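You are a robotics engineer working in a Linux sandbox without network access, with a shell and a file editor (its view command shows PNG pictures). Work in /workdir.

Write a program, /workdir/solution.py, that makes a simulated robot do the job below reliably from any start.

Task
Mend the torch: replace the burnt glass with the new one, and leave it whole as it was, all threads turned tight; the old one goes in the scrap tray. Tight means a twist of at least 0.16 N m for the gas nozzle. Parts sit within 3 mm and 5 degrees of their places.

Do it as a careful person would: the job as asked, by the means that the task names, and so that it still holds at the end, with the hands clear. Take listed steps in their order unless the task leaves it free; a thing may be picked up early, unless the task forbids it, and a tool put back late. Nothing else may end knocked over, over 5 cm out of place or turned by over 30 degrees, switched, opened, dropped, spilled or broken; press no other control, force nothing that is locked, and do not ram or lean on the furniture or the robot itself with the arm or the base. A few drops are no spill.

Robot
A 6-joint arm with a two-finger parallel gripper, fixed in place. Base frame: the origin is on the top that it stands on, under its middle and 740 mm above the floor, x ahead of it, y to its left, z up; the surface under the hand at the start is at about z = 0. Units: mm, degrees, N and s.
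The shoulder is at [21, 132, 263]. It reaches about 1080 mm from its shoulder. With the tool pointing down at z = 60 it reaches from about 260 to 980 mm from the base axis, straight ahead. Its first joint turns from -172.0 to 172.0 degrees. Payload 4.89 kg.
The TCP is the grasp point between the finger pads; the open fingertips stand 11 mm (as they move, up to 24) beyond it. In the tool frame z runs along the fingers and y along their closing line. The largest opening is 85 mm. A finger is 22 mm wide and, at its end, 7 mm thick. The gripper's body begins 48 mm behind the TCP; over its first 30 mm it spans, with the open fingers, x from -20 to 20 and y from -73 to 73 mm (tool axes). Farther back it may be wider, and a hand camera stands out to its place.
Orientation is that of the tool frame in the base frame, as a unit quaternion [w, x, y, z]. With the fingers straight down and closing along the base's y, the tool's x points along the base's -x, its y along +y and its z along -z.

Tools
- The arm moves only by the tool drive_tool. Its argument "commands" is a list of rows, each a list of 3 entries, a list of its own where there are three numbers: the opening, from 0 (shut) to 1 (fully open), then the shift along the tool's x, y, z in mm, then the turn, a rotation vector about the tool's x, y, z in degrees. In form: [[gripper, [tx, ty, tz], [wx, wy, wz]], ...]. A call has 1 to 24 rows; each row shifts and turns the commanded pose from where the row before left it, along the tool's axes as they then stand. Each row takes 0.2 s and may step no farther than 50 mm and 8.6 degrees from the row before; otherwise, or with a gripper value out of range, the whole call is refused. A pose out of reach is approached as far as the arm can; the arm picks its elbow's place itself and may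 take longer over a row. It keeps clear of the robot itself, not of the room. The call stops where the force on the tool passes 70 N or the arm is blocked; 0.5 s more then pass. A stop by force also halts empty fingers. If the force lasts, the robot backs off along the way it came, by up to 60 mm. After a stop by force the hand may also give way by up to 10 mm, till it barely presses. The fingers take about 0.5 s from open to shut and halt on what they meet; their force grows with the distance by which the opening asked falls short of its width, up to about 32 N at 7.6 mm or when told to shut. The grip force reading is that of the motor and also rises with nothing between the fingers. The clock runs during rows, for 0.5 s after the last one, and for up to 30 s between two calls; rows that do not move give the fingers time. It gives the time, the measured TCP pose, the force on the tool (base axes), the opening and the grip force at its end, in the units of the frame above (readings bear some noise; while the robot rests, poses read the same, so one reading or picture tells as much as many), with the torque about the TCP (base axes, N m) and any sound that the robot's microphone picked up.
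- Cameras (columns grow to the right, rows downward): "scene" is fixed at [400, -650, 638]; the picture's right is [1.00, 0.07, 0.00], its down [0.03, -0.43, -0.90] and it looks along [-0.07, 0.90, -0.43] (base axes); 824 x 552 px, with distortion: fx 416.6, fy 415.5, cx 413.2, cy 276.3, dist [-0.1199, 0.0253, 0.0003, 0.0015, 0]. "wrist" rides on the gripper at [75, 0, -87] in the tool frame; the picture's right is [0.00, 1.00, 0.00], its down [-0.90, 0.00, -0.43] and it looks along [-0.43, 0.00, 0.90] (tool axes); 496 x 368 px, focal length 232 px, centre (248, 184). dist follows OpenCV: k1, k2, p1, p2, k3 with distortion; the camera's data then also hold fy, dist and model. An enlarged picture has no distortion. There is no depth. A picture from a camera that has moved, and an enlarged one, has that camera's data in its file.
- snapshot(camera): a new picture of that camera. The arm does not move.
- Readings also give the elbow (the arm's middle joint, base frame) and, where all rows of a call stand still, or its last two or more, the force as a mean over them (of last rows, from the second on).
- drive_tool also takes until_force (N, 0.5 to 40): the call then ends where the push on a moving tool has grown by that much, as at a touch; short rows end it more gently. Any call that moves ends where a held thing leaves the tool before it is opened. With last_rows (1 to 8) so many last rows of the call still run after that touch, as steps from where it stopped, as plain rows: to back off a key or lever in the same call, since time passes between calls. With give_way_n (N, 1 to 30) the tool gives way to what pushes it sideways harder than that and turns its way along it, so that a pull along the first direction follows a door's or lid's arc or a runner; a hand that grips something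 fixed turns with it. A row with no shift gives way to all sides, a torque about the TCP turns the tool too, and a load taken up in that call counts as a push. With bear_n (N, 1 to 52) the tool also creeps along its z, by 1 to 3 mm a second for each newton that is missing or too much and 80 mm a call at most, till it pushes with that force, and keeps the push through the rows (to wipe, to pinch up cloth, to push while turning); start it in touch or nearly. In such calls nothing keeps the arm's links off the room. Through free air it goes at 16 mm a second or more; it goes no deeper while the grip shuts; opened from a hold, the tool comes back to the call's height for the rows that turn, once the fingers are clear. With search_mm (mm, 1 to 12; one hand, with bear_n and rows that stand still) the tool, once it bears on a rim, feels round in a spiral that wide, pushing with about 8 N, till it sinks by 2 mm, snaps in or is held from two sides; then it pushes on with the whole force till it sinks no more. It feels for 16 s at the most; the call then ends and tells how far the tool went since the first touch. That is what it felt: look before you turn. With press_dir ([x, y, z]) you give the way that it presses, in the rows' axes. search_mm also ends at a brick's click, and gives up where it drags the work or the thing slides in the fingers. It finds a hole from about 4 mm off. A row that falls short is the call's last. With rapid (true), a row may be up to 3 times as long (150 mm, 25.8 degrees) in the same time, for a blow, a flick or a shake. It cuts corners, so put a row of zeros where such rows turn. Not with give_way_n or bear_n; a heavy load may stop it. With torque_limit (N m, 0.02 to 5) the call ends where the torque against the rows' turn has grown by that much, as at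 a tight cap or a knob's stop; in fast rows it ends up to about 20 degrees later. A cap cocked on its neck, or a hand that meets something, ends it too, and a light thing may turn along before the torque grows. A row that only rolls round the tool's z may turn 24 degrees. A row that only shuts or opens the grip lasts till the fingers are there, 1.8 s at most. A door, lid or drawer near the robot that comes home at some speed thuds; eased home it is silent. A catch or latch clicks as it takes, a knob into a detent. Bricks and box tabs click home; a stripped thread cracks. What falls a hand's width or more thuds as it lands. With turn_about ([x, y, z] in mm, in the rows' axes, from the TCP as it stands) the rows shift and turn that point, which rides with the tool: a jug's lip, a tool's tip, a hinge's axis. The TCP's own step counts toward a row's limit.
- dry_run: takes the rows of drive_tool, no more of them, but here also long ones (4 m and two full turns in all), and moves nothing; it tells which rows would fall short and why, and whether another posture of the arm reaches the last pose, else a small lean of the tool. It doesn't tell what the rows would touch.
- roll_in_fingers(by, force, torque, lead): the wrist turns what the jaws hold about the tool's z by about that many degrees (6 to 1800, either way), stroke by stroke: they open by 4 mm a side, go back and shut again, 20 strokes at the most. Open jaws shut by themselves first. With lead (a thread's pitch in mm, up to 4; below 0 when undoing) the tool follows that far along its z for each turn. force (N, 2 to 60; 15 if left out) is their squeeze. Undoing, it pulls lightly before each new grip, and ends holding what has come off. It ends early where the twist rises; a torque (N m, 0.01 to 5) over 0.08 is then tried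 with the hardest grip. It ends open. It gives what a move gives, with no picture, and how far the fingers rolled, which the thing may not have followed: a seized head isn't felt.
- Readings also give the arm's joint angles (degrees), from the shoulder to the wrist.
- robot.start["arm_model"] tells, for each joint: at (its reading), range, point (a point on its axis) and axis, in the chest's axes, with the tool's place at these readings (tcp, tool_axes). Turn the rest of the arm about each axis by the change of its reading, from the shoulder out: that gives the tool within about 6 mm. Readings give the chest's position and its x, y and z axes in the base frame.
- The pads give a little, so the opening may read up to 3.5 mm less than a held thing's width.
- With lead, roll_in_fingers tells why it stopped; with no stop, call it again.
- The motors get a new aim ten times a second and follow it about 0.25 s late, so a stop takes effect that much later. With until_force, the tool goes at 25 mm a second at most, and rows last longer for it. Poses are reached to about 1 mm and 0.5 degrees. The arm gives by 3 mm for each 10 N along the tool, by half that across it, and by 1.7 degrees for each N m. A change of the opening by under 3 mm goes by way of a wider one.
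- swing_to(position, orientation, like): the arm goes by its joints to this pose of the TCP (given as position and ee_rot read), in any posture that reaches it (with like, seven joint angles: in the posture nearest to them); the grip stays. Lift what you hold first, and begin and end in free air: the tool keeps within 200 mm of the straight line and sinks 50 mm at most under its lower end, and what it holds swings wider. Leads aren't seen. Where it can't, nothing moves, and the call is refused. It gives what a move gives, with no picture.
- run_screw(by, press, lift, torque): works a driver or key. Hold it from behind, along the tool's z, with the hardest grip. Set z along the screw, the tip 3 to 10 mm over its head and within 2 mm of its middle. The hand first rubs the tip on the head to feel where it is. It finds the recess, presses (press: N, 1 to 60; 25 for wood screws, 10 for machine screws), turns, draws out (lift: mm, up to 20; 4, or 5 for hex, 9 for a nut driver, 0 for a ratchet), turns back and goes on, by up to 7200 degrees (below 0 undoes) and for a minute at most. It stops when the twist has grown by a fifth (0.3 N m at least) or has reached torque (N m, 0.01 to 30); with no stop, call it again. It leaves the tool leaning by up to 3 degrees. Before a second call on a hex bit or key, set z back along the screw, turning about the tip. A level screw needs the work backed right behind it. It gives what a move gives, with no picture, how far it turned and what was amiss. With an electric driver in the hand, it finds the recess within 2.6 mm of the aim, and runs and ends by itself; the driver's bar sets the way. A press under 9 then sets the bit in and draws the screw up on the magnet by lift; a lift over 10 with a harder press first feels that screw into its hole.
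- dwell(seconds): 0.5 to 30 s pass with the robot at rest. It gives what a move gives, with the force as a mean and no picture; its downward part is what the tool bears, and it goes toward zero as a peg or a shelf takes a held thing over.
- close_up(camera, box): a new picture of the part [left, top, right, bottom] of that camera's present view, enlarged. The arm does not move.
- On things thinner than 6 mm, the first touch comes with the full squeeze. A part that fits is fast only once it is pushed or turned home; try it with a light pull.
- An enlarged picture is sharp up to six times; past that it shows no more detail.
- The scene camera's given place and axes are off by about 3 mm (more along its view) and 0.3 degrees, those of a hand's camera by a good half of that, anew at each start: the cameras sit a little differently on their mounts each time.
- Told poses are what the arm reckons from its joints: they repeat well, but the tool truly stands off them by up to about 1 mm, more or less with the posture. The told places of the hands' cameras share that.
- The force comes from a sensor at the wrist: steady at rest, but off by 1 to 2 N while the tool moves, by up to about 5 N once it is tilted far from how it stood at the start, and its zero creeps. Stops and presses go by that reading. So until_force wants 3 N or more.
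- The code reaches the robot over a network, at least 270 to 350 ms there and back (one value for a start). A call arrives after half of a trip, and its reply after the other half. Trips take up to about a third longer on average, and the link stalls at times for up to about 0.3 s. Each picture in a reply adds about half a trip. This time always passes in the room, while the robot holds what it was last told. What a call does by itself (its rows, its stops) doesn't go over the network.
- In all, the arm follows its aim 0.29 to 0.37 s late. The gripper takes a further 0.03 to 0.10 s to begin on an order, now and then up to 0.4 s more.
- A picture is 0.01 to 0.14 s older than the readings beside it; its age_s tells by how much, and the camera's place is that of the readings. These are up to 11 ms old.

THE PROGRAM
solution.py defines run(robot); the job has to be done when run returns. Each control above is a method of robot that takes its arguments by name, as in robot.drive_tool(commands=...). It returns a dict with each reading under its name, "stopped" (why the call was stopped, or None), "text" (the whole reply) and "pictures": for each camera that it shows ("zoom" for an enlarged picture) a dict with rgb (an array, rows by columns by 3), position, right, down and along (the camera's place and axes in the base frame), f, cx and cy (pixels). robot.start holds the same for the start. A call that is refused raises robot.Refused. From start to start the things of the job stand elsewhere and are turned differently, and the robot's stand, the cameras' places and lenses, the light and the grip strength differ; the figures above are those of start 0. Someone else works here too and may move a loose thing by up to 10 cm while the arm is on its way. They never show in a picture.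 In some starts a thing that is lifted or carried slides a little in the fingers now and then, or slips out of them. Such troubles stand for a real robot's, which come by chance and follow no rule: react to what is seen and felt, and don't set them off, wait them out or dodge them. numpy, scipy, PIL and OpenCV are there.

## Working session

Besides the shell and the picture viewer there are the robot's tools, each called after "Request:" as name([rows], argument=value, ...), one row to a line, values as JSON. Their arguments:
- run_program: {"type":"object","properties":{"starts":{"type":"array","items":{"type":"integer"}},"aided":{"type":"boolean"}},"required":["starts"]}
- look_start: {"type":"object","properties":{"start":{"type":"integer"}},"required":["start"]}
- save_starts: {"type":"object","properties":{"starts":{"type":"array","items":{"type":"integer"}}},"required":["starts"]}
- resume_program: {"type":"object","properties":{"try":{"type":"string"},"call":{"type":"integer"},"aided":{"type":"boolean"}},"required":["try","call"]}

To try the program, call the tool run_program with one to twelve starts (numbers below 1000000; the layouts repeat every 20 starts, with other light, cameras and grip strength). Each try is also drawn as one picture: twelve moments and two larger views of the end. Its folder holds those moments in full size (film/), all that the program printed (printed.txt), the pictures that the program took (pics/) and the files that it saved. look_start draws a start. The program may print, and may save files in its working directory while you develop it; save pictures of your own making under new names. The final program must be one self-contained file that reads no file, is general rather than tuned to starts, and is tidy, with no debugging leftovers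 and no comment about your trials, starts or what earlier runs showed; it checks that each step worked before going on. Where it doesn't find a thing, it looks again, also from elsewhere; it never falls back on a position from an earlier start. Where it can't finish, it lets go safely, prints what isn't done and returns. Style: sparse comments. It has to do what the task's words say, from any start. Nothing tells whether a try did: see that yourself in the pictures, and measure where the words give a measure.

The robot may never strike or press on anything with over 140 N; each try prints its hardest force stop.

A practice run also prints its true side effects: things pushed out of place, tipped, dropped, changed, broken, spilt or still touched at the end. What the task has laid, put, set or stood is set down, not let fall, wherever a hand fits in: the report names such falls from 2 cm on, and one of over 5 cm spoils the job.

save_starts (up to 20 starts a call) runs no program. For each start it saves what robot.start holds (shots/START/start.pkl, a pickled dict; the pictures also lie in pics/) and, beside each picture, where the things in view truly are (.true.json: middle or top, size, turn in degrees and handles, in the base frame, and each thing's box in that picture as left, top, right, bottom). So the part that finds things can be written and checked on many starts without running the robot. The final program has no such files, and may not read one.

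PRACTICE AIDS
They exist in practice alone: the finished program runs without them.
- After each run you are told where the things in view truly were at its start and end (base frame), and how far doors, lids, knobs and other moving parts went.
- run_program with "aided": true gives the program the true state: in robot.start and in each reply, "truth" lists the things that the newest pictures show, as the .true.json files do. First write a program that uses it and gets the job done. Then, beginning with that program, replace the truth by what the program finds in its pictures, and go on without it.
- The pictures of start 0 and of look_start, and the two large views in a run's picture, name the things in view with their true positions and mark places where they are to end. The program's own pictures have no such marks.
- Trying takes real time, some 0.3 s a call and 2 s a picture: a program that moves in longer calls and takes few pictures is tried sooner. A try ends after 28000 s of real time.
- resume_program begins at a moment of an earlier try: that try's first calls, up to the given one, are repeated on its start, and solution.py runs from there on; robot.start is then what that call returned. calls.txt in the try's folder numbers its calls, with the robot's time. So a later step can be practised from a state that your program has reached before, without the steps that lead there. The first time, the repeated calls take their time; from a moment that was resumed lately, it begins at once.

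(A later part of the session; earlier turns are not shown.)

Request:
run_program(starts=[1,2,6,9,11,13,15,16,19,7], aided=true)

```text
start 1: the program ran to its end; ended at 429 s after 122 calls; force stops 0; side effects: none; picture: runs/008_start1/film.png
truly, at the start (base frame, mm): new glass middle [367.0, 184.0, 9.0], turned -123.0 degrees; gas nozzle middle [470.0, 205.0, 116.0], turned 0.0 degrees; scrap top [786.0, 230.0, 4.0], turned -27.0 degrees; leaflet middle [410.0, 539.0, 133.0], turned -11.0 degrees; scrap tray middle [786.0, 230.0, 13.0], turned -27.0 degrees
truly, at the end (base frame, mm): gas nozzle middle [470.0, 205.0, 116.0], turned 143.0 degrees; burnt glass middle [786.0, 230.0, 13.0], turned -3.0 degrees; scrap top [786.0, 230.0, 4.0], turned -27.0 degrees; leaflet middle [410.0, 539.0, 133.0], turned -11.0 degrees; scrap tray middle [786.0, 230.0, 13.0], turned -27.0 degrees
25.3] F [0.9, 0.1, -0.4] w 28.8 24.4 [('new g', [0.0, -0.0, 34.0], 1), ('brass', [0.0, -0.0, 21.0], 0)] {'stopped in row 1': "the force on the tool changed by as much as was asked; the commanded pose now lies on the row's line, as far along as the tool got"} stopped in row 1: the force on the tool changed by as much as was asked; the commanded pos
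312.6 grip [469.4, 205.0, 125.5] F [0.4, -0.3, -0.1] w 46.5 0.1 [('new g', [0.0, -0.0, 34.0], 0), ('brass', [0.0, -0.0, 22.0], 0)]  
314.2 go [470.0, 204.7, 191.3] F [0.4, -0.4, -0.4] w 46.5 0.1 []  
316.1 go [469.8, 204.6, 199.5] F [0.2, -0.1, -0.4] w 46.5 0.1 []  
317.9 go [440.5, 85.2, 199.9] F [0.7, -0.1, -0.4] w 46.5 0.0 []  
320.0 grip [440.5, 85.3, 199.9] F [0.7, -0.2, -0.2] w 72.3 0.1 []  
321.8 go [441.2, 85.2, 90.1] F [0.3, 0.0, -0.1] w 72.3 0.1 []  
325.8 go [441.5, 84.8, 30.6] F [0.3, 0.1, -0.1] w 72.3 0.1 [('gas n', [0.0, 0.0, -5.0], 0)]  
327.4 grip [441.5, 84.8, 30.7] F [0.6, 0.0, -0.5] w 46.8 25.5 [('gas n', [0.0, 0.0, -5.0], 0)]  
329.8 go [441.1, 84.5, 174.6] F [0.2, 0.0, -1.5] w 46.8 24.9 [('gas n', [1.0, 0.0, -5.0], 1)]  
331.6 go [470.7, 205.5, 174.3] F [0.2, -0.5, -1.4] w 46.8 24.5 [('gas n', [1.0, -0.0, -6.0], 0)]  
333.5 go [470.0, 204.9, 152.2] F [0.5, 0.0, -1.2] w 46.8 25.1 [('gas n', [1.0, 0.0, -6.0], 0)]  
336.4 go [470.5, 205.1, 115.1] F [0.8, 0.0, 0.8] w 46.8 24.7 [('new g', [1.0, 0.0, 24.0], 0), ('gas n', [1.0, -0.0, -6.0], 0), ('brass', [1.0, 0.0, 12.0], 0)] {'stopped in row 2': "the force on the tool changed by as much as was asked; the commanded pose now lies on the row's line, as far along as the tool got"} stopped in row 2: the force on the tool changed by as much as was asked; the commanded pos
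403.6 roll [470.0, 205.1, 109.9] F [0.4, 0.2, -0.1] w 70.5 0.1 [('new g', [-1.0, -1.0, 19.0], 0), ('gas n', [0.0, 0.0, -6.0], 0), ('brass', [-1.0, -1.0, 7.0], 0)] {'fingers rolled': 1050.0, 'strokes': 7} 
{'name': 'gas nozzle', 'centre': [470.0, 205.0, 116.0], 'size': [48.0, 48.0, 72.0], 'yaw': 174.0, 'tilt': 0, 'foot_top_z': [80.0, 152.0]}
426.5 roll [470.4, 205.1, 109.7] F [0.2, 0.3, 0.1] w 70.5 0.1 [('new g', [2.0, 0.0, 19.0], 0), ('gas n', [0.0, -0.0, -6.0], 0), ('brass', [1.0, 0.0, 7.0], 0)] {'fingers rolled': 18.0, 'strokes': 2} the twist at the wrist rose to the torque asked for
{'name': 'gas nozzle', 'centre': [470.0, 205.0, 116.0], 'size': [48.0, 48.0, 72.0], 'yaw': 143.0, 'tilt': 0, 'foot_top_z': [80.0, 152.0]}
428.1 go [469.9, 205.3, 184.9] F [0.3, 0.1, -0.5] w 72.3 0.0 []

start 2: the program ran to its end; ended at 305 s after 44 calls; force stops 3, the hardest at 111 N; side effects: none; picture: runs/008_start2/film.png
truly, at the start (base frame, mm): new glass middle [625.0, 67.0, 9.0], turned -172.0 degrees; gas nozzle middle [470.0, 205.0, 116.0], turned 0.0 degrees; scrap top [774.0, 171.0, 4.0], turned -17.0 degrees; leaflet middle [372.0, 504.0, 133.0], turned -12.0 degrees; swab carton middle [-20.0, 590.0, 23.0], turned 7.0 degrees
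truly, at the end (base frame, mm): new glass middle [625.0, 67.0, 9.0], turned -172.0 degrees; gas nozzle middle [470.0, 205.0, 120.0], turned 93.0 degrees; scrap top [774.0, 171.0, 4.0], turned -17.0 degrees; leaflet middle [372.0, 504.0, 133.0], turned -12.0 degrees; scrap tray middle [774.0, 171.0, 13.0], turned -17.0 degrees
trokes slip, at about 1.13 N m
287.6 roll [471.6, 203.5, 121.7] F [1.2, 0.1, 0.2] w 72.4 0.2 [('gas n', [2.0, -0.0, 1.0], 0), ('brass', [2.0, -0.0, 19.0], 0)] {'fingers rolled': -19.0, 'strokes': 2} it turns too hard, or the strokes slip, at about 1.20 N m
289.1 go [471.6, 204.1, 143.8] F [-1.8, -2.5, 18.4] w 32.3 38.6 [('gas n', [2.0, -1.0, 23.0], 0), ('brass', [2.0, -1.0, 41.0], 0)] {'stops so far': '1, the hardest at 70 N', 'stopped in row 4': 'the force on the tool passed its limit at 70 N (the readings are from after the stop); the commanded pose is now the measured one'} stopped in row 4: the force on the tool passed its limit at 70 N (the readings are from af
290.5 go [484.4, 190.7, 146.5] F [35.6, -31.5, -9.1] w 21.6 38.5 [('gas n', [21.0, -1.0, 26.0], 0)] {'stops so far': '2, the hardest at 111 N', 'stopped in row 3': 'the force on the tool passed its limit at 111 N (the readings are from after the stop); the commanded pose is now the measured one'} stopped in row 3: the force on the tool passed its limit at 111 N (the readings are from a
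292.8 go [488.9, 188.1, 146.5] F [10.3, -11.0, 0.0] w 0.0 28.8 [('gas n', [26.0, -0.0, 26.0], 0)] {'stops so far': '3, the hardest at 111 N', 'stopped in row 3': 'the force on the tool passed its limit at 76 N (the readings are from after the stop); the commanded pose is now the measured one'} stopped in row 3: the force on the tool passed its limit at 76 N (the readings are from af
LOST gas nozzle {'name': 'gas nozzle', 'centre': [470.0, 205.0, 120.0], 'size': [48.0, 48.0, 72.0], 'yaw': 91.0, 'tilt': 0, 'foot_top_z': [84.0, 156.0]}
{'name': 'gas nozzle', 'centre': [470.0, 205.0, 120.0], 'size': [48.0, 48.0, 72.0], 'yaw': 93.0, 'tilt': 0, 'foot_top_z': [84.0, 156.0]}
298.5 go [487.1, 190.0, 177.9] F [1.5, -0.2, 0.8] w 0.0 30.1 [] {'stops so far': '3, the hardest at 111 N', 'stopped in row 3': 'the held thing left the tool; the commanded pose is now the measured one'} stopped in row 3: the held thing left the tool; the commanded pose is now the measured one
300.4 grip [486.7, 190.2, 177.2] F [0.9, 0.3, 0.3] w 85.1 0.1 [] {'stops so far': '3, the hardest at 111 N'} 
{'name': 'gas nozzle', 'centre': [470.0, 205.0, 120.0], 'size': [48.0, 48.0, 72.0], 'yaw': 93.0, 'tilt': 0, 'foot_top_z': [84.0, 156.0]}
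302.5 go [469.5, 205.4, 250.3] F [1.1, -0.1, -0.1] w 85.1 0.1 [] {'stops so far': '3, the hardest at 111 N'} 
304.6 go [470.0, 204.5, 170.0] F [1.4, 0.4, 0.5] w 85.1 0.0 [] {'stops so far': '3, the hardest at 111 N'}

start 6: the program ran to its end; ended at 354 s after 41 calls; force stops 1, the hardest at 70 N; side effects: none; picture: runs/008_start6/film.png
truly, at the start (base frame, mm): new glass middle [298.0, 332.0, 9.0], turned -41.0 degrees; gas nozzle middle [470.0, 155.0, 116.0], turned 0.0 degrees; scrap top [779.0, 284.0, 4.0], turned -18.0 degrees; leaflet middle [492.0, 495.0, 133.0], turned 6.0 degrees
truly, at the end (base frame, mm): new glass middle [298.0, 332.0, 9.0], turned -41.0 degrees; brass gas ring middle [497.0, -74.0, 9.0], turned 33.0 degrees; gas nozzle middle [495.0, 51.0, 19.0], turned -9.0 degrees; burnt glass middle [465.0, 164.0, 97.0], turned 28.0 degrees; scrap top [779.0, 284.0, 4.0], turned -18.0 degrees; scrap tray middle [779.0, 284.0, 13.0], turned -18.0 degrees; leaflet middle [492.0, 495.0, 133.0], turned 6.0 degrees
155.3, 109.8] F [0.2, -0.7, 0.9] w 72.0 0.1 [('gas n', [0.0, -0.0, -6.0], 0), ('brass', [0.0, -0.0, 7.0], 0)]  
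49.0 grip [470.2, 155.1, 110.0] F [0.2, -0.7, 0.7] w 48.4 38.3 [('gas n', [0.0, -0.0, -6.0], 0), ('brass', [0.0, -0.0, 7.0], 0)]  
112.7 roll [469.9, 155.6, 113.2] F [0.8, 0.1, -0.1] w 71.6 0.1 [('gas n', [0.0, 1.0, -6.0], 0), ('brass', [0.0, 0.0, 10.0], 0)] {'fingers rolled': -691.0, 'strokes': 6} 
186.7 roll [470.2, 155.0, 116.7] F [0.2, -0.1, 0.3] w 72.4 0.1 [('gas n', [0.0, 0.0, -4.0], 0), ('brass', [-0.0, 0.0, 14.0], 0)] {'fingers rolled': -616.0, 'strokes': 6} 
264.2 roll [470.3, 155.1, 119.1] F [-0.3, -0.2, 0.3] w 71.2 0.1 [('gas n', [0.0, 0.0, -2.0], 0), ('brass', [-0.0, -0.0, 16.0], 0)] {'fingers rolled': -528.0, 'strokes': 8} 
337.8 roll [470.3, 155.2, 122.1] F [0.7, -0.2, 0.1] w 72.0 0.1 [('gas n', [0.0, 0.0, 1.0], 0), ('brass', [-0.0, -0.0, 19.0], 0)] {'fingers rolled': -508.0, 'strokes': 8} 
339.2 go [469.7, 154.7, 129.5] F [0.4, -0.3, -3.9] w 42.8 38.7 [('gas n', [-1.0, -0.0, 8.0], 0), ('brass', [-1.0, -0.0, 26.0], 0)] {'stops so far': '1, the hardest at 70 N', 'stopped in row 3': 'the force on the tool passed its limit at 70 N (the readings are from after the stop); the commanded pose is now the measured one'} stopped in row 3: the force on the tool passed its limit at 70 N (the readings are from af
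340.9 go [458.1, 108.4, 147.2] F [1.0, 0.7, -0.2] w 0.0 28.7 [] {'stops so far': '1, the hardest at 70 N', 'stopped in row 5': 'the held thing left the tool; the commanded pose is now the measured one'} stopped in row 5: the held thing left the tool; the commanded pose is now the measured one
LOST gas nozzle {'name': 'gas nozzle', 'centre': [509.0, 41.0, 21.0], 'size': [48.0, 48.0, 72.0], 'yaw': -7.0, 'tilt': 102, 'foot_top_z': [-17.0, 60.0]}
{'name': 'gas nozzle', 'centre': [495.0, 51.0, 19.0], 'size': [48.0, 48.0, 72.0], 'yaw': -9.0, 'tilt': 114, 'foot_top_z': [-26.0, 63.0]}
347.2 go [458.4, 110.7, 250.3] F [0.2, -0.1, -0.9] w 0.0 29.2 [] {'stops so far': '1, the hardest at 70 N'} 
349.3 grip [458.4, 110.7, 250.1] F [0.0, 0.1, -0.8] w 85.2 0.0 [] {'stops so far': '1, the hardest at 70 N'} 
{'name': 'gas nozzle', 'centre': [495.0, 51.0, 19.0], 'size': [48.0, 48.0, 72.0], 'yaw': -9.0, 'tilt': 114, 'foot_top_z': [-26.0, 63.0]}
351.5 go [495.0, 50.4, 249.9] F [-0.4, 0.1, -0.2] w 85.2 0.0 [] {'stops so far': '1, the hardest at 70 N'} 
353.6 go [495.2, 52.0, 170.3] F [0.4, 0.1, 0.6] w 85.2 0.0 [] {'stops so far': '1, the hardest at 70 N'}

start 9: the program ran to its end; ended at 379 s after 121 calls; force stops 0; side effects: none; picture: runs/008_start9/film.png
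truly, at the start (base frame, mm): new glass middle [508.0, 60.0, 9.0], turned 119.0 degrees; gas nozzle middle [420.0, 255.0, 116.0], turned 0.0 degrees; scrap top [723.0, 338.0, 4.0], turned -6.0 degrees; leaflet middle [344.0, 536.0, 133.0], turned -11.0 degrees
truly, at the end (base frame, mm): gas nozzle middle [420.0, 255.0, 116.0], turned 0.0 degrees; burnt glass middle [724.0, 337.0, 13.0], turned 0.0 degrees; scrap top [723.0, 338.0, 4.0], turned -6.0 degrees; leaflet middle [344.0, 536.0, 133.0], turned -11.0 degrees; scrap tray middle [723.0, 338.0, 13.0], turned -6.0 degrees
, 0.2] w 28.9 37.7 [('new g', [-0.0, 0.0, 35.0], 0), ('brass', [-0.0, 0.0, 23.0], 0)] {'stopped in row 1': "the force on the tool changed by as much as was asked; the commanded pose now lies on the row's line, as far along as the tool got"} stopped in row 1: the force on the tool changed by as much as was asked; the commanded pos
263.7 grip [420.6, 254.5, 126.2] F [-0.3, -0.1, -0.1] w 47.2 0.0 [('new g', [-0.0, 0.0, 35.0], 0), ('brass', [-0.0, -1.0, 23.0], 0)]  
265.3 go [420.0, 254.8, 190.3] F [-0.1, -0.1, -0.1] w 47.2 0.0 []  
267.1 go [420.1, 254.7, 200.5] F [-0.1, 0.0, 0.0] w 47.2 0.1 []  
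268.9 go [390.2, 134.6, 199.2] F [-0.1, 0.3, 0.4] w 47.2 0.2 []  
270.9 grip [390.2, 134.5, 199.2] F [0.2, 0.2, 0.3] w 72.4 0.0 []  
272.7 go [389.8, 134.3, 90.4] F [-0.1, 0.0, 0.5] w 72.1 0.1 []  
276.6 go [390.5, 133.9, 29.3] F [-0.4, -0.4, 0.6] w 72.1 0.1 [('gas n', [0.0, 0.0, -7.0], 0)]  
278.8 grip [390.4, 133.9, 29.2] F [-0.1, -0.3, -0.1] w 46.7 38.7 [('gas n', [0.0, 0.0, -7.0], 0)]  
281.1 go [390.3, 133.4, 175.9] F [-0.4, -0.2, -1.0] w 46.7 37.7 [('gas n', [1.0, -0.0, -7.0], 0)]  
282.9 go [420.8, 254.7, 175.5] F [0.0, -0.1, -0.9] w 46.7 38.2 [('gas n', [1.0, -0.0, -7.0], 0)]  
284.7 go [420.2, 254.5, 152.2] F [-0.2, 0.0, -1.0] w 46.7 37.7 [('gas n', [1.0, -0.0, -7.0], 0)]  
287.7 go [420.6, 255.2, 113.9] F [-0.1, 0.0, 0.6] w 46.7 38.2 [('new g', [-0.0, -0.0, 23.0], 0), ('gas n', [1.0, -0.0, -7.0], 0), ('brass', [-0.0, -1.0, 11.0], 0)] {'stopped in row 2': "the force on the tool changed by as much as was asked; the commanded pose now lies on the row's line, as far along as the tool got"} stopped in row 2: the force on the tool changed by as much as was asked; the commanded pos
354.2 roll [420.3, 254.5, 110.4] F [-0.2, 0.4, 0.2] w 70.5 0.0 [('new g', [1.0, 0.0, 19.0], 0), ('gas n', [0.0, -1.0, -6.0], 0), ('brass', [0.0, 1.0, 7.0], 0)] {'fingers rolled': 1050.0, 'strokes': 7} 
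{'name': 'gas nozzle', 'centre': [420.0, 255.0, 116.0], 'size': [48.0, 48.0, 72.0], 'yaw': 31.0, 'tilt': 0, 'foot_top_z': [80.0, 152.0]}
377.0 roll [420.5, 254.8, 110.7] F [-0.7, -0.2, 0.3] w 70.5 0.1 [('new g', [-0.0, -0.0, 20.0], 0), ('gas n', [0.0, 0.0, -5.0], 0), ('brass', [-0.0, -1.0, 8.0], 0)] {'fingers rolled': 19.0, 'strokes': 2} the twist at the wrist rose to the torque asked for
{'name': 'gas nozzle', 'centre': [420.0, 255.0, 116.0], 'size': [48.0, 48.0, 72.0], 'yaw': 0.0, 'tilt': 0, 'foot_top_z': [80.0, 152.0]}
378.6 go [419.0, 254.4, 185.2] F [-0.8, 0.2, -0.2] w 72.4 0.1 []

start 11: the program ran to its end; ended at 526 s after 123 calls; force stops 0; side effects: none; picture: runs/008_start11/film.png
truly, at the start (base frame, mm): new glass middle [884.0, -181.0, 9.0], turned 162.0 degrees; gas nozzle middle [630.0, -255.0, 116.0], turned 180.0 degrees; scrap top [321.0, -288.0, 4.0], turned -179.0 degrees
truly, at the end (base frame, mm): gas nozzle middle [630.0, -255.0, 116.0], turned -98.0 degrees; burnt glass middle [322.0, -290.0, 13.0], turned 154.0 degrees; scrap top [321.0, -288.0, 4.0], turned -179.0 degrees; leaflet middle [632.0, -593.0, 133.0], turned 173.0 degrees; scrap tray middle [321.0, -288.0, 13.0], turned -179.0 degrees
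0 [('new g', [0.0, -0.0, 35.0], 0), ('brass', [-1.0, -0.0, 23.0], 0)] {'stopped in row 1': "the force on the tool changed by as much as was asked; the commanded pose now lies on the row's line, as far along as the tool got"} stopped in row 1: the force on the tool changed by as much as was asked; the commanded pos
404.2 grip [630.5, -255.2, 126.2] F [0.2, -0.3, 0.4] w 46.8 0.0 [('new g', [0.0, -0.0, 35.0], 0), ('brass', [-1.0, -0.0, 23.0], 0)]  
405.9 go [629.9, -254.9, 190.9] F [0.1, -0.2, -0.6] w 46.8 0.1 []  
407.8 go [629.6, -254.8, 199.5] F [-0.2, -0.2, 0.0] w 46.8 0.0 []  
409.9 go [751.9, -135.6, 199.4] F [-0.4, -0.2, 0.3] w 46.8 0.0 []  
412.0 grip [751.8, -136.0, 199.7] F [-0.3, -0.1, -0.1] w 72.8 0.1 []  
413.9 go [750.1, -135.7, 89.8] F [0.0, -0.2, 0.2] w 72.8 0.0 []  
417.9 go [751.1, -136.7, 30.7] F [0.0, 0.2, 1.1] w 72.8 0.0 [('gas n', [0.0, 1.0, -5.0], 0)]  
420.2 grip [750.9, -136.7, 30.2] F [-0.1, 0.3, 0.7] w 48.0 37.9 [('gas n', [0.0, 1.0, -6.0], 0)]  
422.6 go [750.9, -136.0, 174.8] F [-0.3, 0.0, -1.4] w 48.0 37.7 [('gas n', [-0.0, 0.0, -6.0], 0)]  
424.6 go [629.7, -256.0, 174.7] F [0.4, -0.3, -0.6] w 48.0 37.5 [('gas n', [1.0, -0.0, -6.0], 0)]  
426.6 go [630.2, -254.2, 152.2] F [-0.4, 0.2, -0.5] w 48.0 37.0 [('gas n', [0.0, 0.0, -6.0], 1)]  
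429.4 go [630.0, -255.3, 114.6] F [0.3, -0.2, 1.5] w 48.0 38.1 [('new g', [0.0, 0.0, 24.0], 0), ('gas n', [0.0, 0.0, -6.0], 0), ('brass', [-1.0, -0.0, 12.0], 0)] {'stopped in row 2': "the force on the tool changed by as much as was asked; the commanded pose now lies on the row's line, as far along as the tool got"} stopped in row 2: the force on the tool changed by as much as was asked; the commanded pos
499.8 roll [630.8, -255.1, 110.2] F [-0.2, -0.1, 0.8] w 72.0 0.0 [('new g', [-1.0, -0.0, 19.0], 0), ('gas n', [-1.0, -0.0, -6.0], 0), ('brass', [0.0, 1.0, 7.0], 0)] {'fingers rolled': 1050.0, 'strokes': 7} 
{'name': 'gas nozzle', 'centre': [630.0, -255.0, 116.0], 'size': [48.0, 48.0, 72.0], 'yaw': -71.0, 'tilt': 0, 'foot_top_z': [80.0, 152.0]}
523.2 roll [630.9, -255.4, 110.7] F [-0.6, -0.2, 0.3] w 71.5 0.1 [('new g', [1.0, -0.0, 20.0], 0), ('gas n', [1.0, -0.0, -5.0], 0), ('brass', [-0.0, -0.0, 8.0], 0)] {'fingers rolled': 17.0, 'strokes': 2} the twist at the wrist rose to the torque asked for
{'name': 'gas nozzle', 'centre': [630.0, -255.0, 116.0], 'size': [48.0, 48.0, 72.0], 'yaw': -98.0, 'tilt': 0, 'foot_top_z': [80.0, 152.0]}
524.8 go [629.7, -254.5, 185.0] F [0.0, -0.3, 0.6] w 72.8 0.0 []

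start 13: the program ran to its end; ended at 414 s after 121 calls; force stops 0; side effects: none; picture: runs/008_start13/film.png
truly, at the start (base frame, mm): new glass middle [428.0, -300.0, 9.0], turned 128.0 degrees; gas nozzle middle [583.0, -223.0, 116.0], turned -45.0 degrees; scrap top [794.0, -413.0, 4.0], turned -47.0 degrees; leaflet middle [661.0, 14.0, 133.0], turned -39.0 degrees
truly, at the end (base frame, mm): gas nozzle middle [583.0, -223.0, 116.0], turned 131.0 degrees; burnt glass middle [795.0, -414.0, 13.0], turned -49.0 degrees; scrap top [794.0, -413.0, 4.0], turned -47.0 degrees; leaflet middle [661.0, 14.0, 133.0], turned -39.0 degrees; scrap tray middle [794.0, -413.0, 13.0], turned -47.0 degrees
 g', [-0.0, 0.0, 36.0], 0), ('brass', [-0.0, 0.0, 24.0], 1)] {'stopped in row 1': "the force on the tool changed by as much as was asked; the commanded pose now lies on the row's line, as far along as the tool got"} stopped in row 1: the force on the tool changed by as much as was asked; the commanded pos
295.0 grip [582.7, -223.1, 126.7] F [-0.6, -0.6, -0.2] w 47.2 0.0 [('new g', [-0.0, 0.0, 36.0], 0), ('brass', [-0.0, 0.0, 24.0], 0)]  
296.6 go [582.3, -222.7, 190.7] F [-0.2, -0.3, -0.5] w 47.2 0.1 []  
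298.5 go [582.4, -223.0, 199.9] F [0.3, -0.2, -1.4] w 47.2 0.1 []  
300.3 go [540.2, -349.4, 200.1] F [-0.2, -0.4, -0.4] w 47.2 0.0 []  
302.8 grip [540.2, -349.5, 200.2] F [0.3, -0.7, -0.5] w 72.4 0.2 []  
304.6 go [539.6, -348.3, 90.1] F [0.1, -0.1, -0.3] w 72.4 0.2 []  
308.6 go [540.1, -349.6, 30.0] F [-0.2, -0.5, 0.0] w 72.4 0.1 [('gas n', [0.0, 0.0, -6.0], 0)]  
310.9 grip [540.0, -349.5, 30.2] F [0.2, -0.2, -0.7] w 46.7 41.1 [('gas n', [0.0, 0.0, -6.0], 0)]  
313.3 go [539.9, -349.5, 174.8] F [0.0, 0.0, -0.9] w 46.7 41.6 [('gas n', [-0.0, -0.0, -6.0], 1)]  
315.1 go [583.7, -223.1, 174.7] F [0.1, -0.6, -0.7] w 46.7 41.5 [('gas n', [-0.0, 0.0, -6.0], 0)]  
317.0 go [582.4, -223.5, 152.1] F [0.3, -0.4, -1.1] w 46.7 41.8 [('gas n', [-0.0, 1.0, -6.0], 0)]  
319.8 go [583.2, -223.0, 114.5] F [-0.1, -0.7, 0.5] w 46.7 41.7 [('new g', [0.0, -0.0, 24.0], 0), ('gas n', [0.0, -0.0, -6.0], 0), ('brass', [0.0, -0.0, 12.0], 0)] {'stopped in row 2': "the force on the tool changed by as much as was asked; the commanded pose now lies on the row's line, as far along as the tool got"} stopped in row 2: the force on the tool changed by as much as was asked; the commanded pos
389.3 roll [583.5, -222.9, 110.8] F [-0.2, -0.7, 0.0] w 69.9 0.1 [('new g', [-1.0, -0.0, 20.0], 0), ('gas n', [-0.0, 0.0, -5.0], 0), ('brass', [-1.0, 0.0, 8.0], 0)] {'fingers rolled': 1050.0, 'strokes': 7} 
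{'name': 'gas nozzle', 'centre': [583.0, -223.0, 116.0], 'size': [48.0, 48.0, 72.0], 'yaw': 162.0, 'tilt': 0, 'foot_top_z': [80.0, 152.0]}
412.1 roll [584.0, -223.3, 111.1] F [-0.1, 0.1, 0.0] w 70.5 0.1 [('new g', [1.0, -0.0, 20.0], 0), ('gas n', [1.0, -0.0, -5.0], 0), ('brass', [1.0, -0.0, 8.0], 0)] {'fingers rolled': 18.0, 'strokes': 2} the twist at the wrist rose to the torque asked for
{'name': 'gas nozzle', 'centre': [583.0, -223.0, 116.0], 'size': [48.0, 48.0, 72.0], 'yaw': 131.0, 'tilt': 0, 'foot_top_z': [80.0, 152.0]}
413.7 go [582.7, -222.1, 184.9] F [-0.5, -0.2, -0.8] w 72.4 0.1 []

start 15: the program ran to its end; ended at 41 s after 39 calls; force stops 0; side effects: none; picture: runs/008_start15/film.png
truly, at the start (base frame, mm): new glass middle [278.0, -259.0, 9.0], turned 49.0 degrees; gas nozzle middle [255.0, -570.0, 116.0], turned -90.0 degrees; scrap top [278.0, -924.0, 4.0], turned -91.0 degrees
truly, at the end (base frame, mm): new glass middle [278.0, -259.0, 9.0], turned 49.0 degrees; gas nozzle middle [255.0, -570.0, 116.0], turned -90.0 degrees; scrap top [278.0, -924.0, 4.0], turned -91.0 degrees
row 1: the arm would meet the robot's body; short by 17.0 mm and 2.0 degrees)"} 
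17.4 go [-280.8, -734.9, 389.4] F [-0.4, 0.3, -0.4] w 85.3 0.1 [] {'out of reach, approached as far as the arm can': "row 1 (row 1: the arm would meet the robot's body; short by 43.0 mm and 1.0 degrees)"} 
19.1 go [-280.8, -734.9, 389.4] F [-0.2, 0.5, -0.6] w 85.3 0.0 [] {'out of reach, approached as far as the arm can': "row 1 (row 1: the arm would meet the robot's body; short by 43.0 mm and 7.0 degrees)"} 
20.7 go [-280.8, -734.9, 389.4] F [0.0, 0.6, -0.4] w 85.3 0.0 [] {'out of reach, approached as far as the arm can': "row 1 (row 1: the arm would meet the robot's body; short by 43.0 mm and 3.0 degrees)"} 
22.7 grip [-280.8, -734.9, 389.4] F [0.9, 0.9, 0.0] w 72.0 0.1 []  
23.8 go [-280.8, -734.9, 389.4] F [0.6, 0.5, -0.1] w 72.0 0.0 [] {'out of reach, approached as far as the arm can': "row 1 (row 1: the arm would meet the robot's body; short by 45.0 mm and 3.0 degrees)"} 
25.6 grip [-280.8, -734.9, 389.3] F [-0.1, 0.3, 0.0] w 0.0 22.9 []  
28.6 roll [-280.8, -734.9, 389.3] F [0.2, 0.4, 0.3] w 0.0 23.2 [] {'fingers rolled': 0.0, 'strokes': 0} the jaws are shut, and hold nothing
29.7 go [-280.8, -734.8, 388.3] F [0.7, 0.3, -0.6] w 0.0 23.6 [] {'out of reach, approached as far as the arm can': "row 1 (row 1: the arm would meet the robot's body; short by 22.0 mm and 0.0 degrees)"} 
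LOST gas nozzle {'name': 'gas nozzle', 'centre': [255.0, -570.0, 116.0], 'size': [48.0, 48.0, 72.0], 'yaw': -90.0, 'tilt': 0, 'foot_top_z': [80.0, 152.0]}
{'name': 'gas nozzle', 'centre': [255.0, -570.0, 116.0], 'size': [48.0, 48.0, 72.0], 'yaw': -90.0, 'tilt': 0, 'foot_top_z': [80.0, 152.0]}
35.2 go [-280.8, -734.8, 388.3] F [-0.2, 0.2, -0.1] w 0.0 23.3 [] {'out of reach, approached as far as the arm can': "row 1 (row 1: the arm would meet the robot's body; short by 35.0 mm and 0.0 degrees)"} 
37.2 grip [-281.3, -734.6, 388.1] F [0.3, 0.3, 0.0] w 85.3 0.0 []  
{'name': 'gas nozzle', 'centre': [255.0, -570.0, 116.0], 'size': [48.0, 48.0, 72.0], 'yaw': -90.0, 'tilt': 0, 'foot_top_z': [80.0, 152.0]}
38.8 go [-281.3, -734.6, 388.0] F [0.8, 0.2, 0.2] w 85.3 0.0 [] {'out of reach, approached as far as the arm can': "row 1 (row 1: the arm would meet the robot's body; short by 44.0 mm and 0.0 degrees)"} 
40.5 go [-281.3, -734.6, 388.0] F [0.8, 0.5, 0.0] w 85.3 0.0 [] {'out of reach, approached as far as the arm can': "row 1 (row 1: the arm would meet the robot's body; short by 43.0 mm and 0.0 degrees)"}

start 16: the program ran to its end; ended at 347 s after 41 calls; force stops 1, the hardest at 70 N; side effects: none; picture: runs/008_start16/film.png
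truly, at the start (base frame, mm): new glass middle [305.0, 173.0, 12.0], turned -173.0 degrees; gas nozzle middle [520.0, 105.0, 116.0], turned 0.0 degrees; scrap top [796.0, 250.0, 4.0], turned -6.0 degrees; leaflet middle [593.0, 464.0, 133.0], turned -9.0 degrees
truly, at the end (base frame, mm): new glass middle [305.0, 173.0, 12.0], turned -173.0 degrees; brass gas ring middle [403.0, 111.0, 15.0], turned 112.0 degrees; gas nozzle middle [329.0, -130.0, 19.0], turned -97.0 degrees; burnt glass middle [416.0, 138.0, 9.0], turned -39.0 degrees; scrap top [796.0, 250.0, 4.0], turned -6.0 degrees
4.8, 110.5] F [-0.4, -0.6, 0.6] w 72.0 0.0 [('gas n', [0.0, 0.0, -6.0], 0), ('brass', [0.0, 0.0, 7.0], 0)]  
48.9 grip [520.4, 104.6, 110.8] F [0.0, 0.3, 0.2] w 48.4 39.4 [('gas n', [0.0, 0.0, -5.0], 0), ('brass', [0.0, 0.0, 8.0], 0)]  
115.5 roll [520.8, 104.9, 114.3] F [-0.3, 0.4, 0.4] w 71.6 0.2 [('gas n', [-1.0, 0.0, -5.0], 0), ('brass', [-1.0, 0.0, 11.0], 0)] {'fingers rolled': -691.0, 'strokes': 6} 
192.8 roll [520.7, 104.9, 117.1] F [-0.4, 0.3, 0.0] w 72.4 0.1 [('gas n', [1.0, 1.0, -4.0], 0), ('brass', [0.0, 0.0, 14.0], 0)] {'fingers rolled': -614.0, 'strokes': 6} 
262.4 roll [521.0, 105.1, 119.4] F [-0.1, -0.2, 0.3] w 71.2 0.1 [('gas n', [1.0, 1.0, -2.0], 0), ('brass', [0.0, 1.0, 16.0], 0)] {'fingers rolled': -349.0, 'strokes': 8} 
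328.5 roll [521.0, 104.5, 124.7] F [-0.2, 0.1, 0.5] w 71.2 0.1 [('gas n', [-1.0, 0.0, 4.0], 0), ('brass', [-1.0, -0.0, 22.0], 0)] {'fingers rolled': -641.0, 'strokes': 6} 
329.9 go [521.0, 105.0, 129.5] F [-0.3, -0.4, -0.4] w 42.8 39.5 [('gas n', [-1.0, 0.0, 9.0], 0), ('brass', [-1.0, 0.0, 27.0], 0)] {'stops so far': '1, the hardest at 70 N', 'stopped in row 3': 'the force on the tool passed its limit at 70 N (the readings are from after the stop); the commanded pose is now the measured one'} stopped in row 3: the force on the tool passed its limit at 70 N (the readings are from af
332.8 go [476.5, 60.9, 146.1] F [-0.5, 0.2, -0.2] w 0.0 30.6 [] {'stops so far': '1, the hardest at 70 N', 'stopped in row 10': 'the held thing left the tool; the commanded pose is now the measured one'} stopped in row 10: the held thing left the tool; the commanded pose is now the measured on
LOST gas nozzle {'name': 'gas nozzle', 'centre': [337.0, -40.0, 23.0], 'size': [48.0, 48.0, 72.0], 'yaw': -3.0, 'tilt': 97, 'foot_top_z': [-15.0, 61.0]}
{'name': 'gas nozzle', 'centre': [315.0, -131.0, 19.0], 'size': [48.0, 48.0, 72.0], 'yaw': -32.0, 'tilt': 114, 'foot_top_z': [-27.0, 65.0]}
339.0 go [476.6, 60.6, 249.5] F [0.1, 0.0, 0.1] w 0.0 30.9 [] {'stops so far': '1, the hardest at 70 N'} 
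341.0 grip [476.7, 60.7, 249.4] F [0.0, -0.3, 0.1] w 85.2 0.0 [] {'stops so far': '1, the hardest at 70 N'} 
{'name': 'gas nozzle', 'centre': [329.0, -130.0, 19.0], 'size': [48.0, 48.0, 72.0], 'yaw': -97.0, 'tilt': 114, 'foot_top_z': [-21.0, 59.0]}
343.9 go [329.5, -129.6, 249.6] F [-0.3, 0.1, 0.5] w 85.2 0.0 [] {'stops so far': '1, the hardest at 70 N'} 
346.1 go [328.7, -131.0, 170.5] F [0.1, -0.4, 0.9] w 85.2 0.0 [] {'stops so far': '1, the hardest at 70 N'}

start 19: the program ran to its end; ended at 577 s after 123 calls; force stops 0; side effects: none; picture: runs/008_start19/film.png
truly, at the start (base frame, mm): new glass middle [181.0, -888.0, 9.0], turned 41.0 degrees; gas nozzle middle [245.0, -630.0, 116.0], turned 90.0 degrees; scrap top [292.0, -303.0, 4.0], turned 104.0 degrees; leaflet middle [-102.0, -505.0, 133.0], turned 72.0 degrees
truly, at the end (base frame, mm): gas nozzle middle [245.0, -630.0, 116.0], turned 55.0 degrees; burnt glass middle [292.0, -303.0, 13.0], turned 105.0 degrees; scrap top [292.0, -303.0, 4.0], turned 104.0 degrees; leaflet middle [-102.0, -505.0, 133.0], turned 72.0 degrees; scrap tray middle [292.0, -303.0, 13.0], turned 104.0 degrees
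 w 29.0 26.3 [('new g', [0.0, -0.0, 34.0], 0), ('brass', [0.0, -0.0, 22.0], 0)] {'stopped in row 1': "the force on the tool changed by as much as was asked; the commanded pose now lies on the row's line, as far along as the tool got"} stopped in row 1: the force on the tool changed by as much as was asked; the commanded pos
463.1 grip [245.1, -630.3, 125.3] F [0.1, 0.5, -0.3] w 46.5 0.1 [('new g', [0.0, -0.0, 34.0], 0), ('brass', [0.0, -0.0, 22.0], 0)]  
464.6 go [245.0, -629.8, 190.9] F [0.0, 0.3, -0.6] w 46.5 0.0 []  
466.3 go [245.1, -629.7, 199.9] F [0.3, 0.4, -0.4] w 46.5 0.0 []  
468.1 go [365.3, -751.4, 199.2] F [-0.1, 1.0, -0.1] w 46.5 0.0 []  
470.1 grip [364.9, -751.4, 199.3] F [0.1, 1.3, -0.2] w 72.4 0.1 []  
471.8 go [365.1, -751.1, 90.1] F [0.1, 0.4, -0.4] w 72.4 0.2 []  
475.5 go [364.7, -750.8, 30.4] F [0.3, 0.8, 0.1] w 72.4 0.0 [('gas n', [-0.0, 0.0, -6.0], 0)]  
477.5 grip [364.7, -750.7, 30.6] F [0.4, 0.1, 0.6] w 46.9 26.0 [('gas n', [-0.0, 0.0, -5.0], 0)]  
479.8 go [365.1, -750.3, 175.1] F [-0.1, 0.4, -1.0] w 46.9 25.4 [('gas n', [0.0, -0.0, -5.0], 0)]  
481.7 go [244.7, -629.8, 175.3] F [0.3, 0.5, -1.1] w 46.9 26.1 [('gas n', [-0.0, 0.0, -5.0], 0)]  
483.4 go [245.0, -630.2, 151.4] F [0.3, 1.0, -0.5] w 46.9 25.8 [('gas n', [0.0, 0.0, -6.0], 0)]  
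486.1 go [244.7, -630.0, 115.3] F [-0.1, 1.2, 0.3] w 46.9 25.6 [('new g', [-0.0, 0.0, 24.0], 0), ('gas n', [-0.0, 0.0, -6.0], 0), ('brass', [-0.0, 0.0, 12.0], 0)] {'stopped in row 2': "the force on the tool changed by as much as was asked; the commanded pose now lies on the row's line, as far along as the tool got"} stopped in row 2: the force on the tool changed by as much as was asked; the commanded pos
552.5 roll [244.8, -629.9, 111.9] F [-0.2, 0.5, -0.1] w 70.3 0.0 [('new g', [-0.0, -0.0, 21.0], 0), ('gas n', [0.0, -0.0, -4.0], 0), ('brass', [0.0, -0.0, 9.0], 0)] {'fingers rolled': 1060.0, 'strokes': 7} 
{'name': 'gas nozzle', 'centre': [245.0, -630.0, 116.0], 'size': [48.0, 48.0, 72.0], 'yaw': 75.0, 'tilt': 0, 'foot_top_z': [80.0, 152.0]}
574.8 roll [244.7, -629.6, 112.7] F [0.3, 1.0, -0.4] w 70.3 0.0 [('new g', [-0.0, 0.0, 22.0], 0), ('gas n', [-0.0, 0.0, -3.0], 0), ('brass', [-0.0, 0.0, 10.0], 0)] {'fingers rolled': 9.0, 'strokes': 2} the twist at the wrist rose to the torque asked for
{'name': 'gas nozzle', 'centre': [245.0, -630.0, 116.0], 'size': [48.0, 48.0, 72.0], 'yaw': 55.0, 'tilt': 0, 'foot_top_z': [80.0, 152.0]}
576.3 go [244.3, -629.6, 185.3] F [0.0, 0.8, 0.1] w 72.4 0.1 []

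start 7: the program ran to its end; ended at 343 s after 40 calls; force stops 0; side effects: none; picture: runs/008_start7/film.png
truly, at the start (base frame, mm): new glass middle [213.0, 299.0, 13.0], turned -54.0 degrees; gas nozzle middle [420.0, 255.0, 116.0], turned 0.0 degrees; scrap top [745.0, 198.0, 4.0], turned -11.0 degrees; leaflet middle [341.0, 535.0, 133.0], turned 14.0 degrees
truly, at the end (base frame, mm): new glass middle [213.0, 299.0, 13.0], turned -54.0 degrees; gas nozzle middle [420.0, 255.0, 120.0], turned 118.0 degrees; scrap top [745.0, 198.0, 4.0], turned -11.0 degrees; leaflet middle [341.0, 535.0, 133.0], turned 14.0 degrees; scrap tray middle [745.0, 198.0, 13.0], turned -11.0 degrees

10.8 go [420.3, 254.7, 339.6] F [-0.2, 0.0, 0.1] w 85.2 0.1 []  
15.4 go [420.3, 254.7, 339.8] F [-0.1, -0.4, -0.4] w 85.2 0.1 []  
20.0 go [420.2, 254.7, 340.2] F [-0.5, -0.1, -0.5] w 85.2 0.0 []  
23.1 go [419.6, 255.7, 185.2] F [-0.2, -0.7, 0.0] w 85.2 0.2 []  
27.1 go [420.7, 254.8, 184.9] F [-0.2, 0.2, -0.6] w 85.2 0.0 []  
31.2 go [420.1, 254.7, 184.4] F [-0.2, 0.0, -0.5] w 85.2 0.0 []  
35.3 go [420.0, 254.7, 184.7] F [-0.1, -0.7, -0.3] w 85.2 0.0 []  
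40.4 go [420.0, 254.7, 184.7] F [-0.1, 0.0, -0.4] w 85.2 0.1 []  
42.0 grip [419.9, 254.8, 185.6] F [0.3, 0.1, -0.5] w 72.0 0.1 []  
46.0 go [419.8, 254.9, 109.8] F [-0.1, -0.4, -0.1] w 72.0 0.0 [('gas n', [-0.0, 0.0, -6.0], 0), ('brass', [-0.0, 0.0, 7.0], 0)]  
48.2 grip [420.1, 254.5, 110.0] F [2.6, -2.7, -0.3] w 46.8 23.9 [('gas n', [-0.0, 1.0, -6.0], 0), ('brass', [-0.0, 0.0, 7.0], 0)]  
112.1 roll [419.5, 255.1, 112.4] F [0.1, -0.4, -0.8] w 70.4 0.0 [('gas n', [0.0, 0.0, -7.0], 0), ('brass', [1.0, -0.0, 9.0], 0)] {'fingers rolled': -691.0, 'strokes': 6} 
185.4 roll [420.3, 255.1, 116.3] F [0.2, -0.1, -0.5] w 70.4 0.1 [('gas n', [0.0, 0.0, -5.0], 0), ('brass', [-0.0, 0.0, 13.0], 0)] {'fingers rolled': -617.0, 'strokes': 6} 
254.7 roll [420.5, 255.3, 119.6] F [-0.1, -0.1, -0.4] w 72.0 0.2 [('gas n', [0.0, 0.0, -1.0], 0), ('brass', [0.0, 0.0, 17.0], 0)] {'fingers rolled': -369.0, 'strokes': 8} 
327.2 roll [420.3, 255.5, 122.4] F [0.4, -0.4, -0.4] w 71.6 0.0 [('gas n', [1.0, 0.0, 1.0], 0), ('brass', [-0.0, -0.0, 19.0], 0)] {'fingers rolled': -539.0, 'strokes': 8} 
329.9 go [420.2, 255.1, 174.3] F [0.3, 0.5, -1.8] w 12.0 23.6 []  
LOST gas nozzle {'name': 'gas nozzle', 'centre': [420.0, 255.0, 121.0], 'size': [48.0, 48.0, 72.0], 'yaw': 118.0, 'tilt': 0, 'foot_top_z': [85.0, 157.0]}
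{'name': 'gas nozzle', 'centre': [420.0, 255.0, 121.0], 'size': [48.0, 48.0, 72.0], 'yaw': 118.0, 'tilt': 0, 'foot_top_z': [85.0, 157.0]}
335.6 go [421.2, 255.5, 202.7] F [0.0, -0.3, -0.1] w 0.0 19.8 [] {'stopped in row 3': 'the held thing left the tool; the commanded pose is now the measured one'} stopped in row 3: the held thing left the tool; the commanded pose is now the measured one
338.5 grip [420.7, 255.2, 201.1] F [0.2, -0.3, -0.2] w 85.2 0.0 []  
{'name': 'gas nozzle', 'centre': [420.0, 255.0, 120.0], 'size': [48.0, 48.0, 72.0], 'yaw': 118.0, 'tilt': 0, 'foot_top_z': [84.0, 156.0]}
340.6 go [419.3, 255.0, 250.3] F [-0.1, -0.4, -0.6] w 85.2 0.0 []  
342.8 go [420.0, 255.5, 169.6] F [1.0, -0.1, 0.4] w 85.2 0.0 []
```

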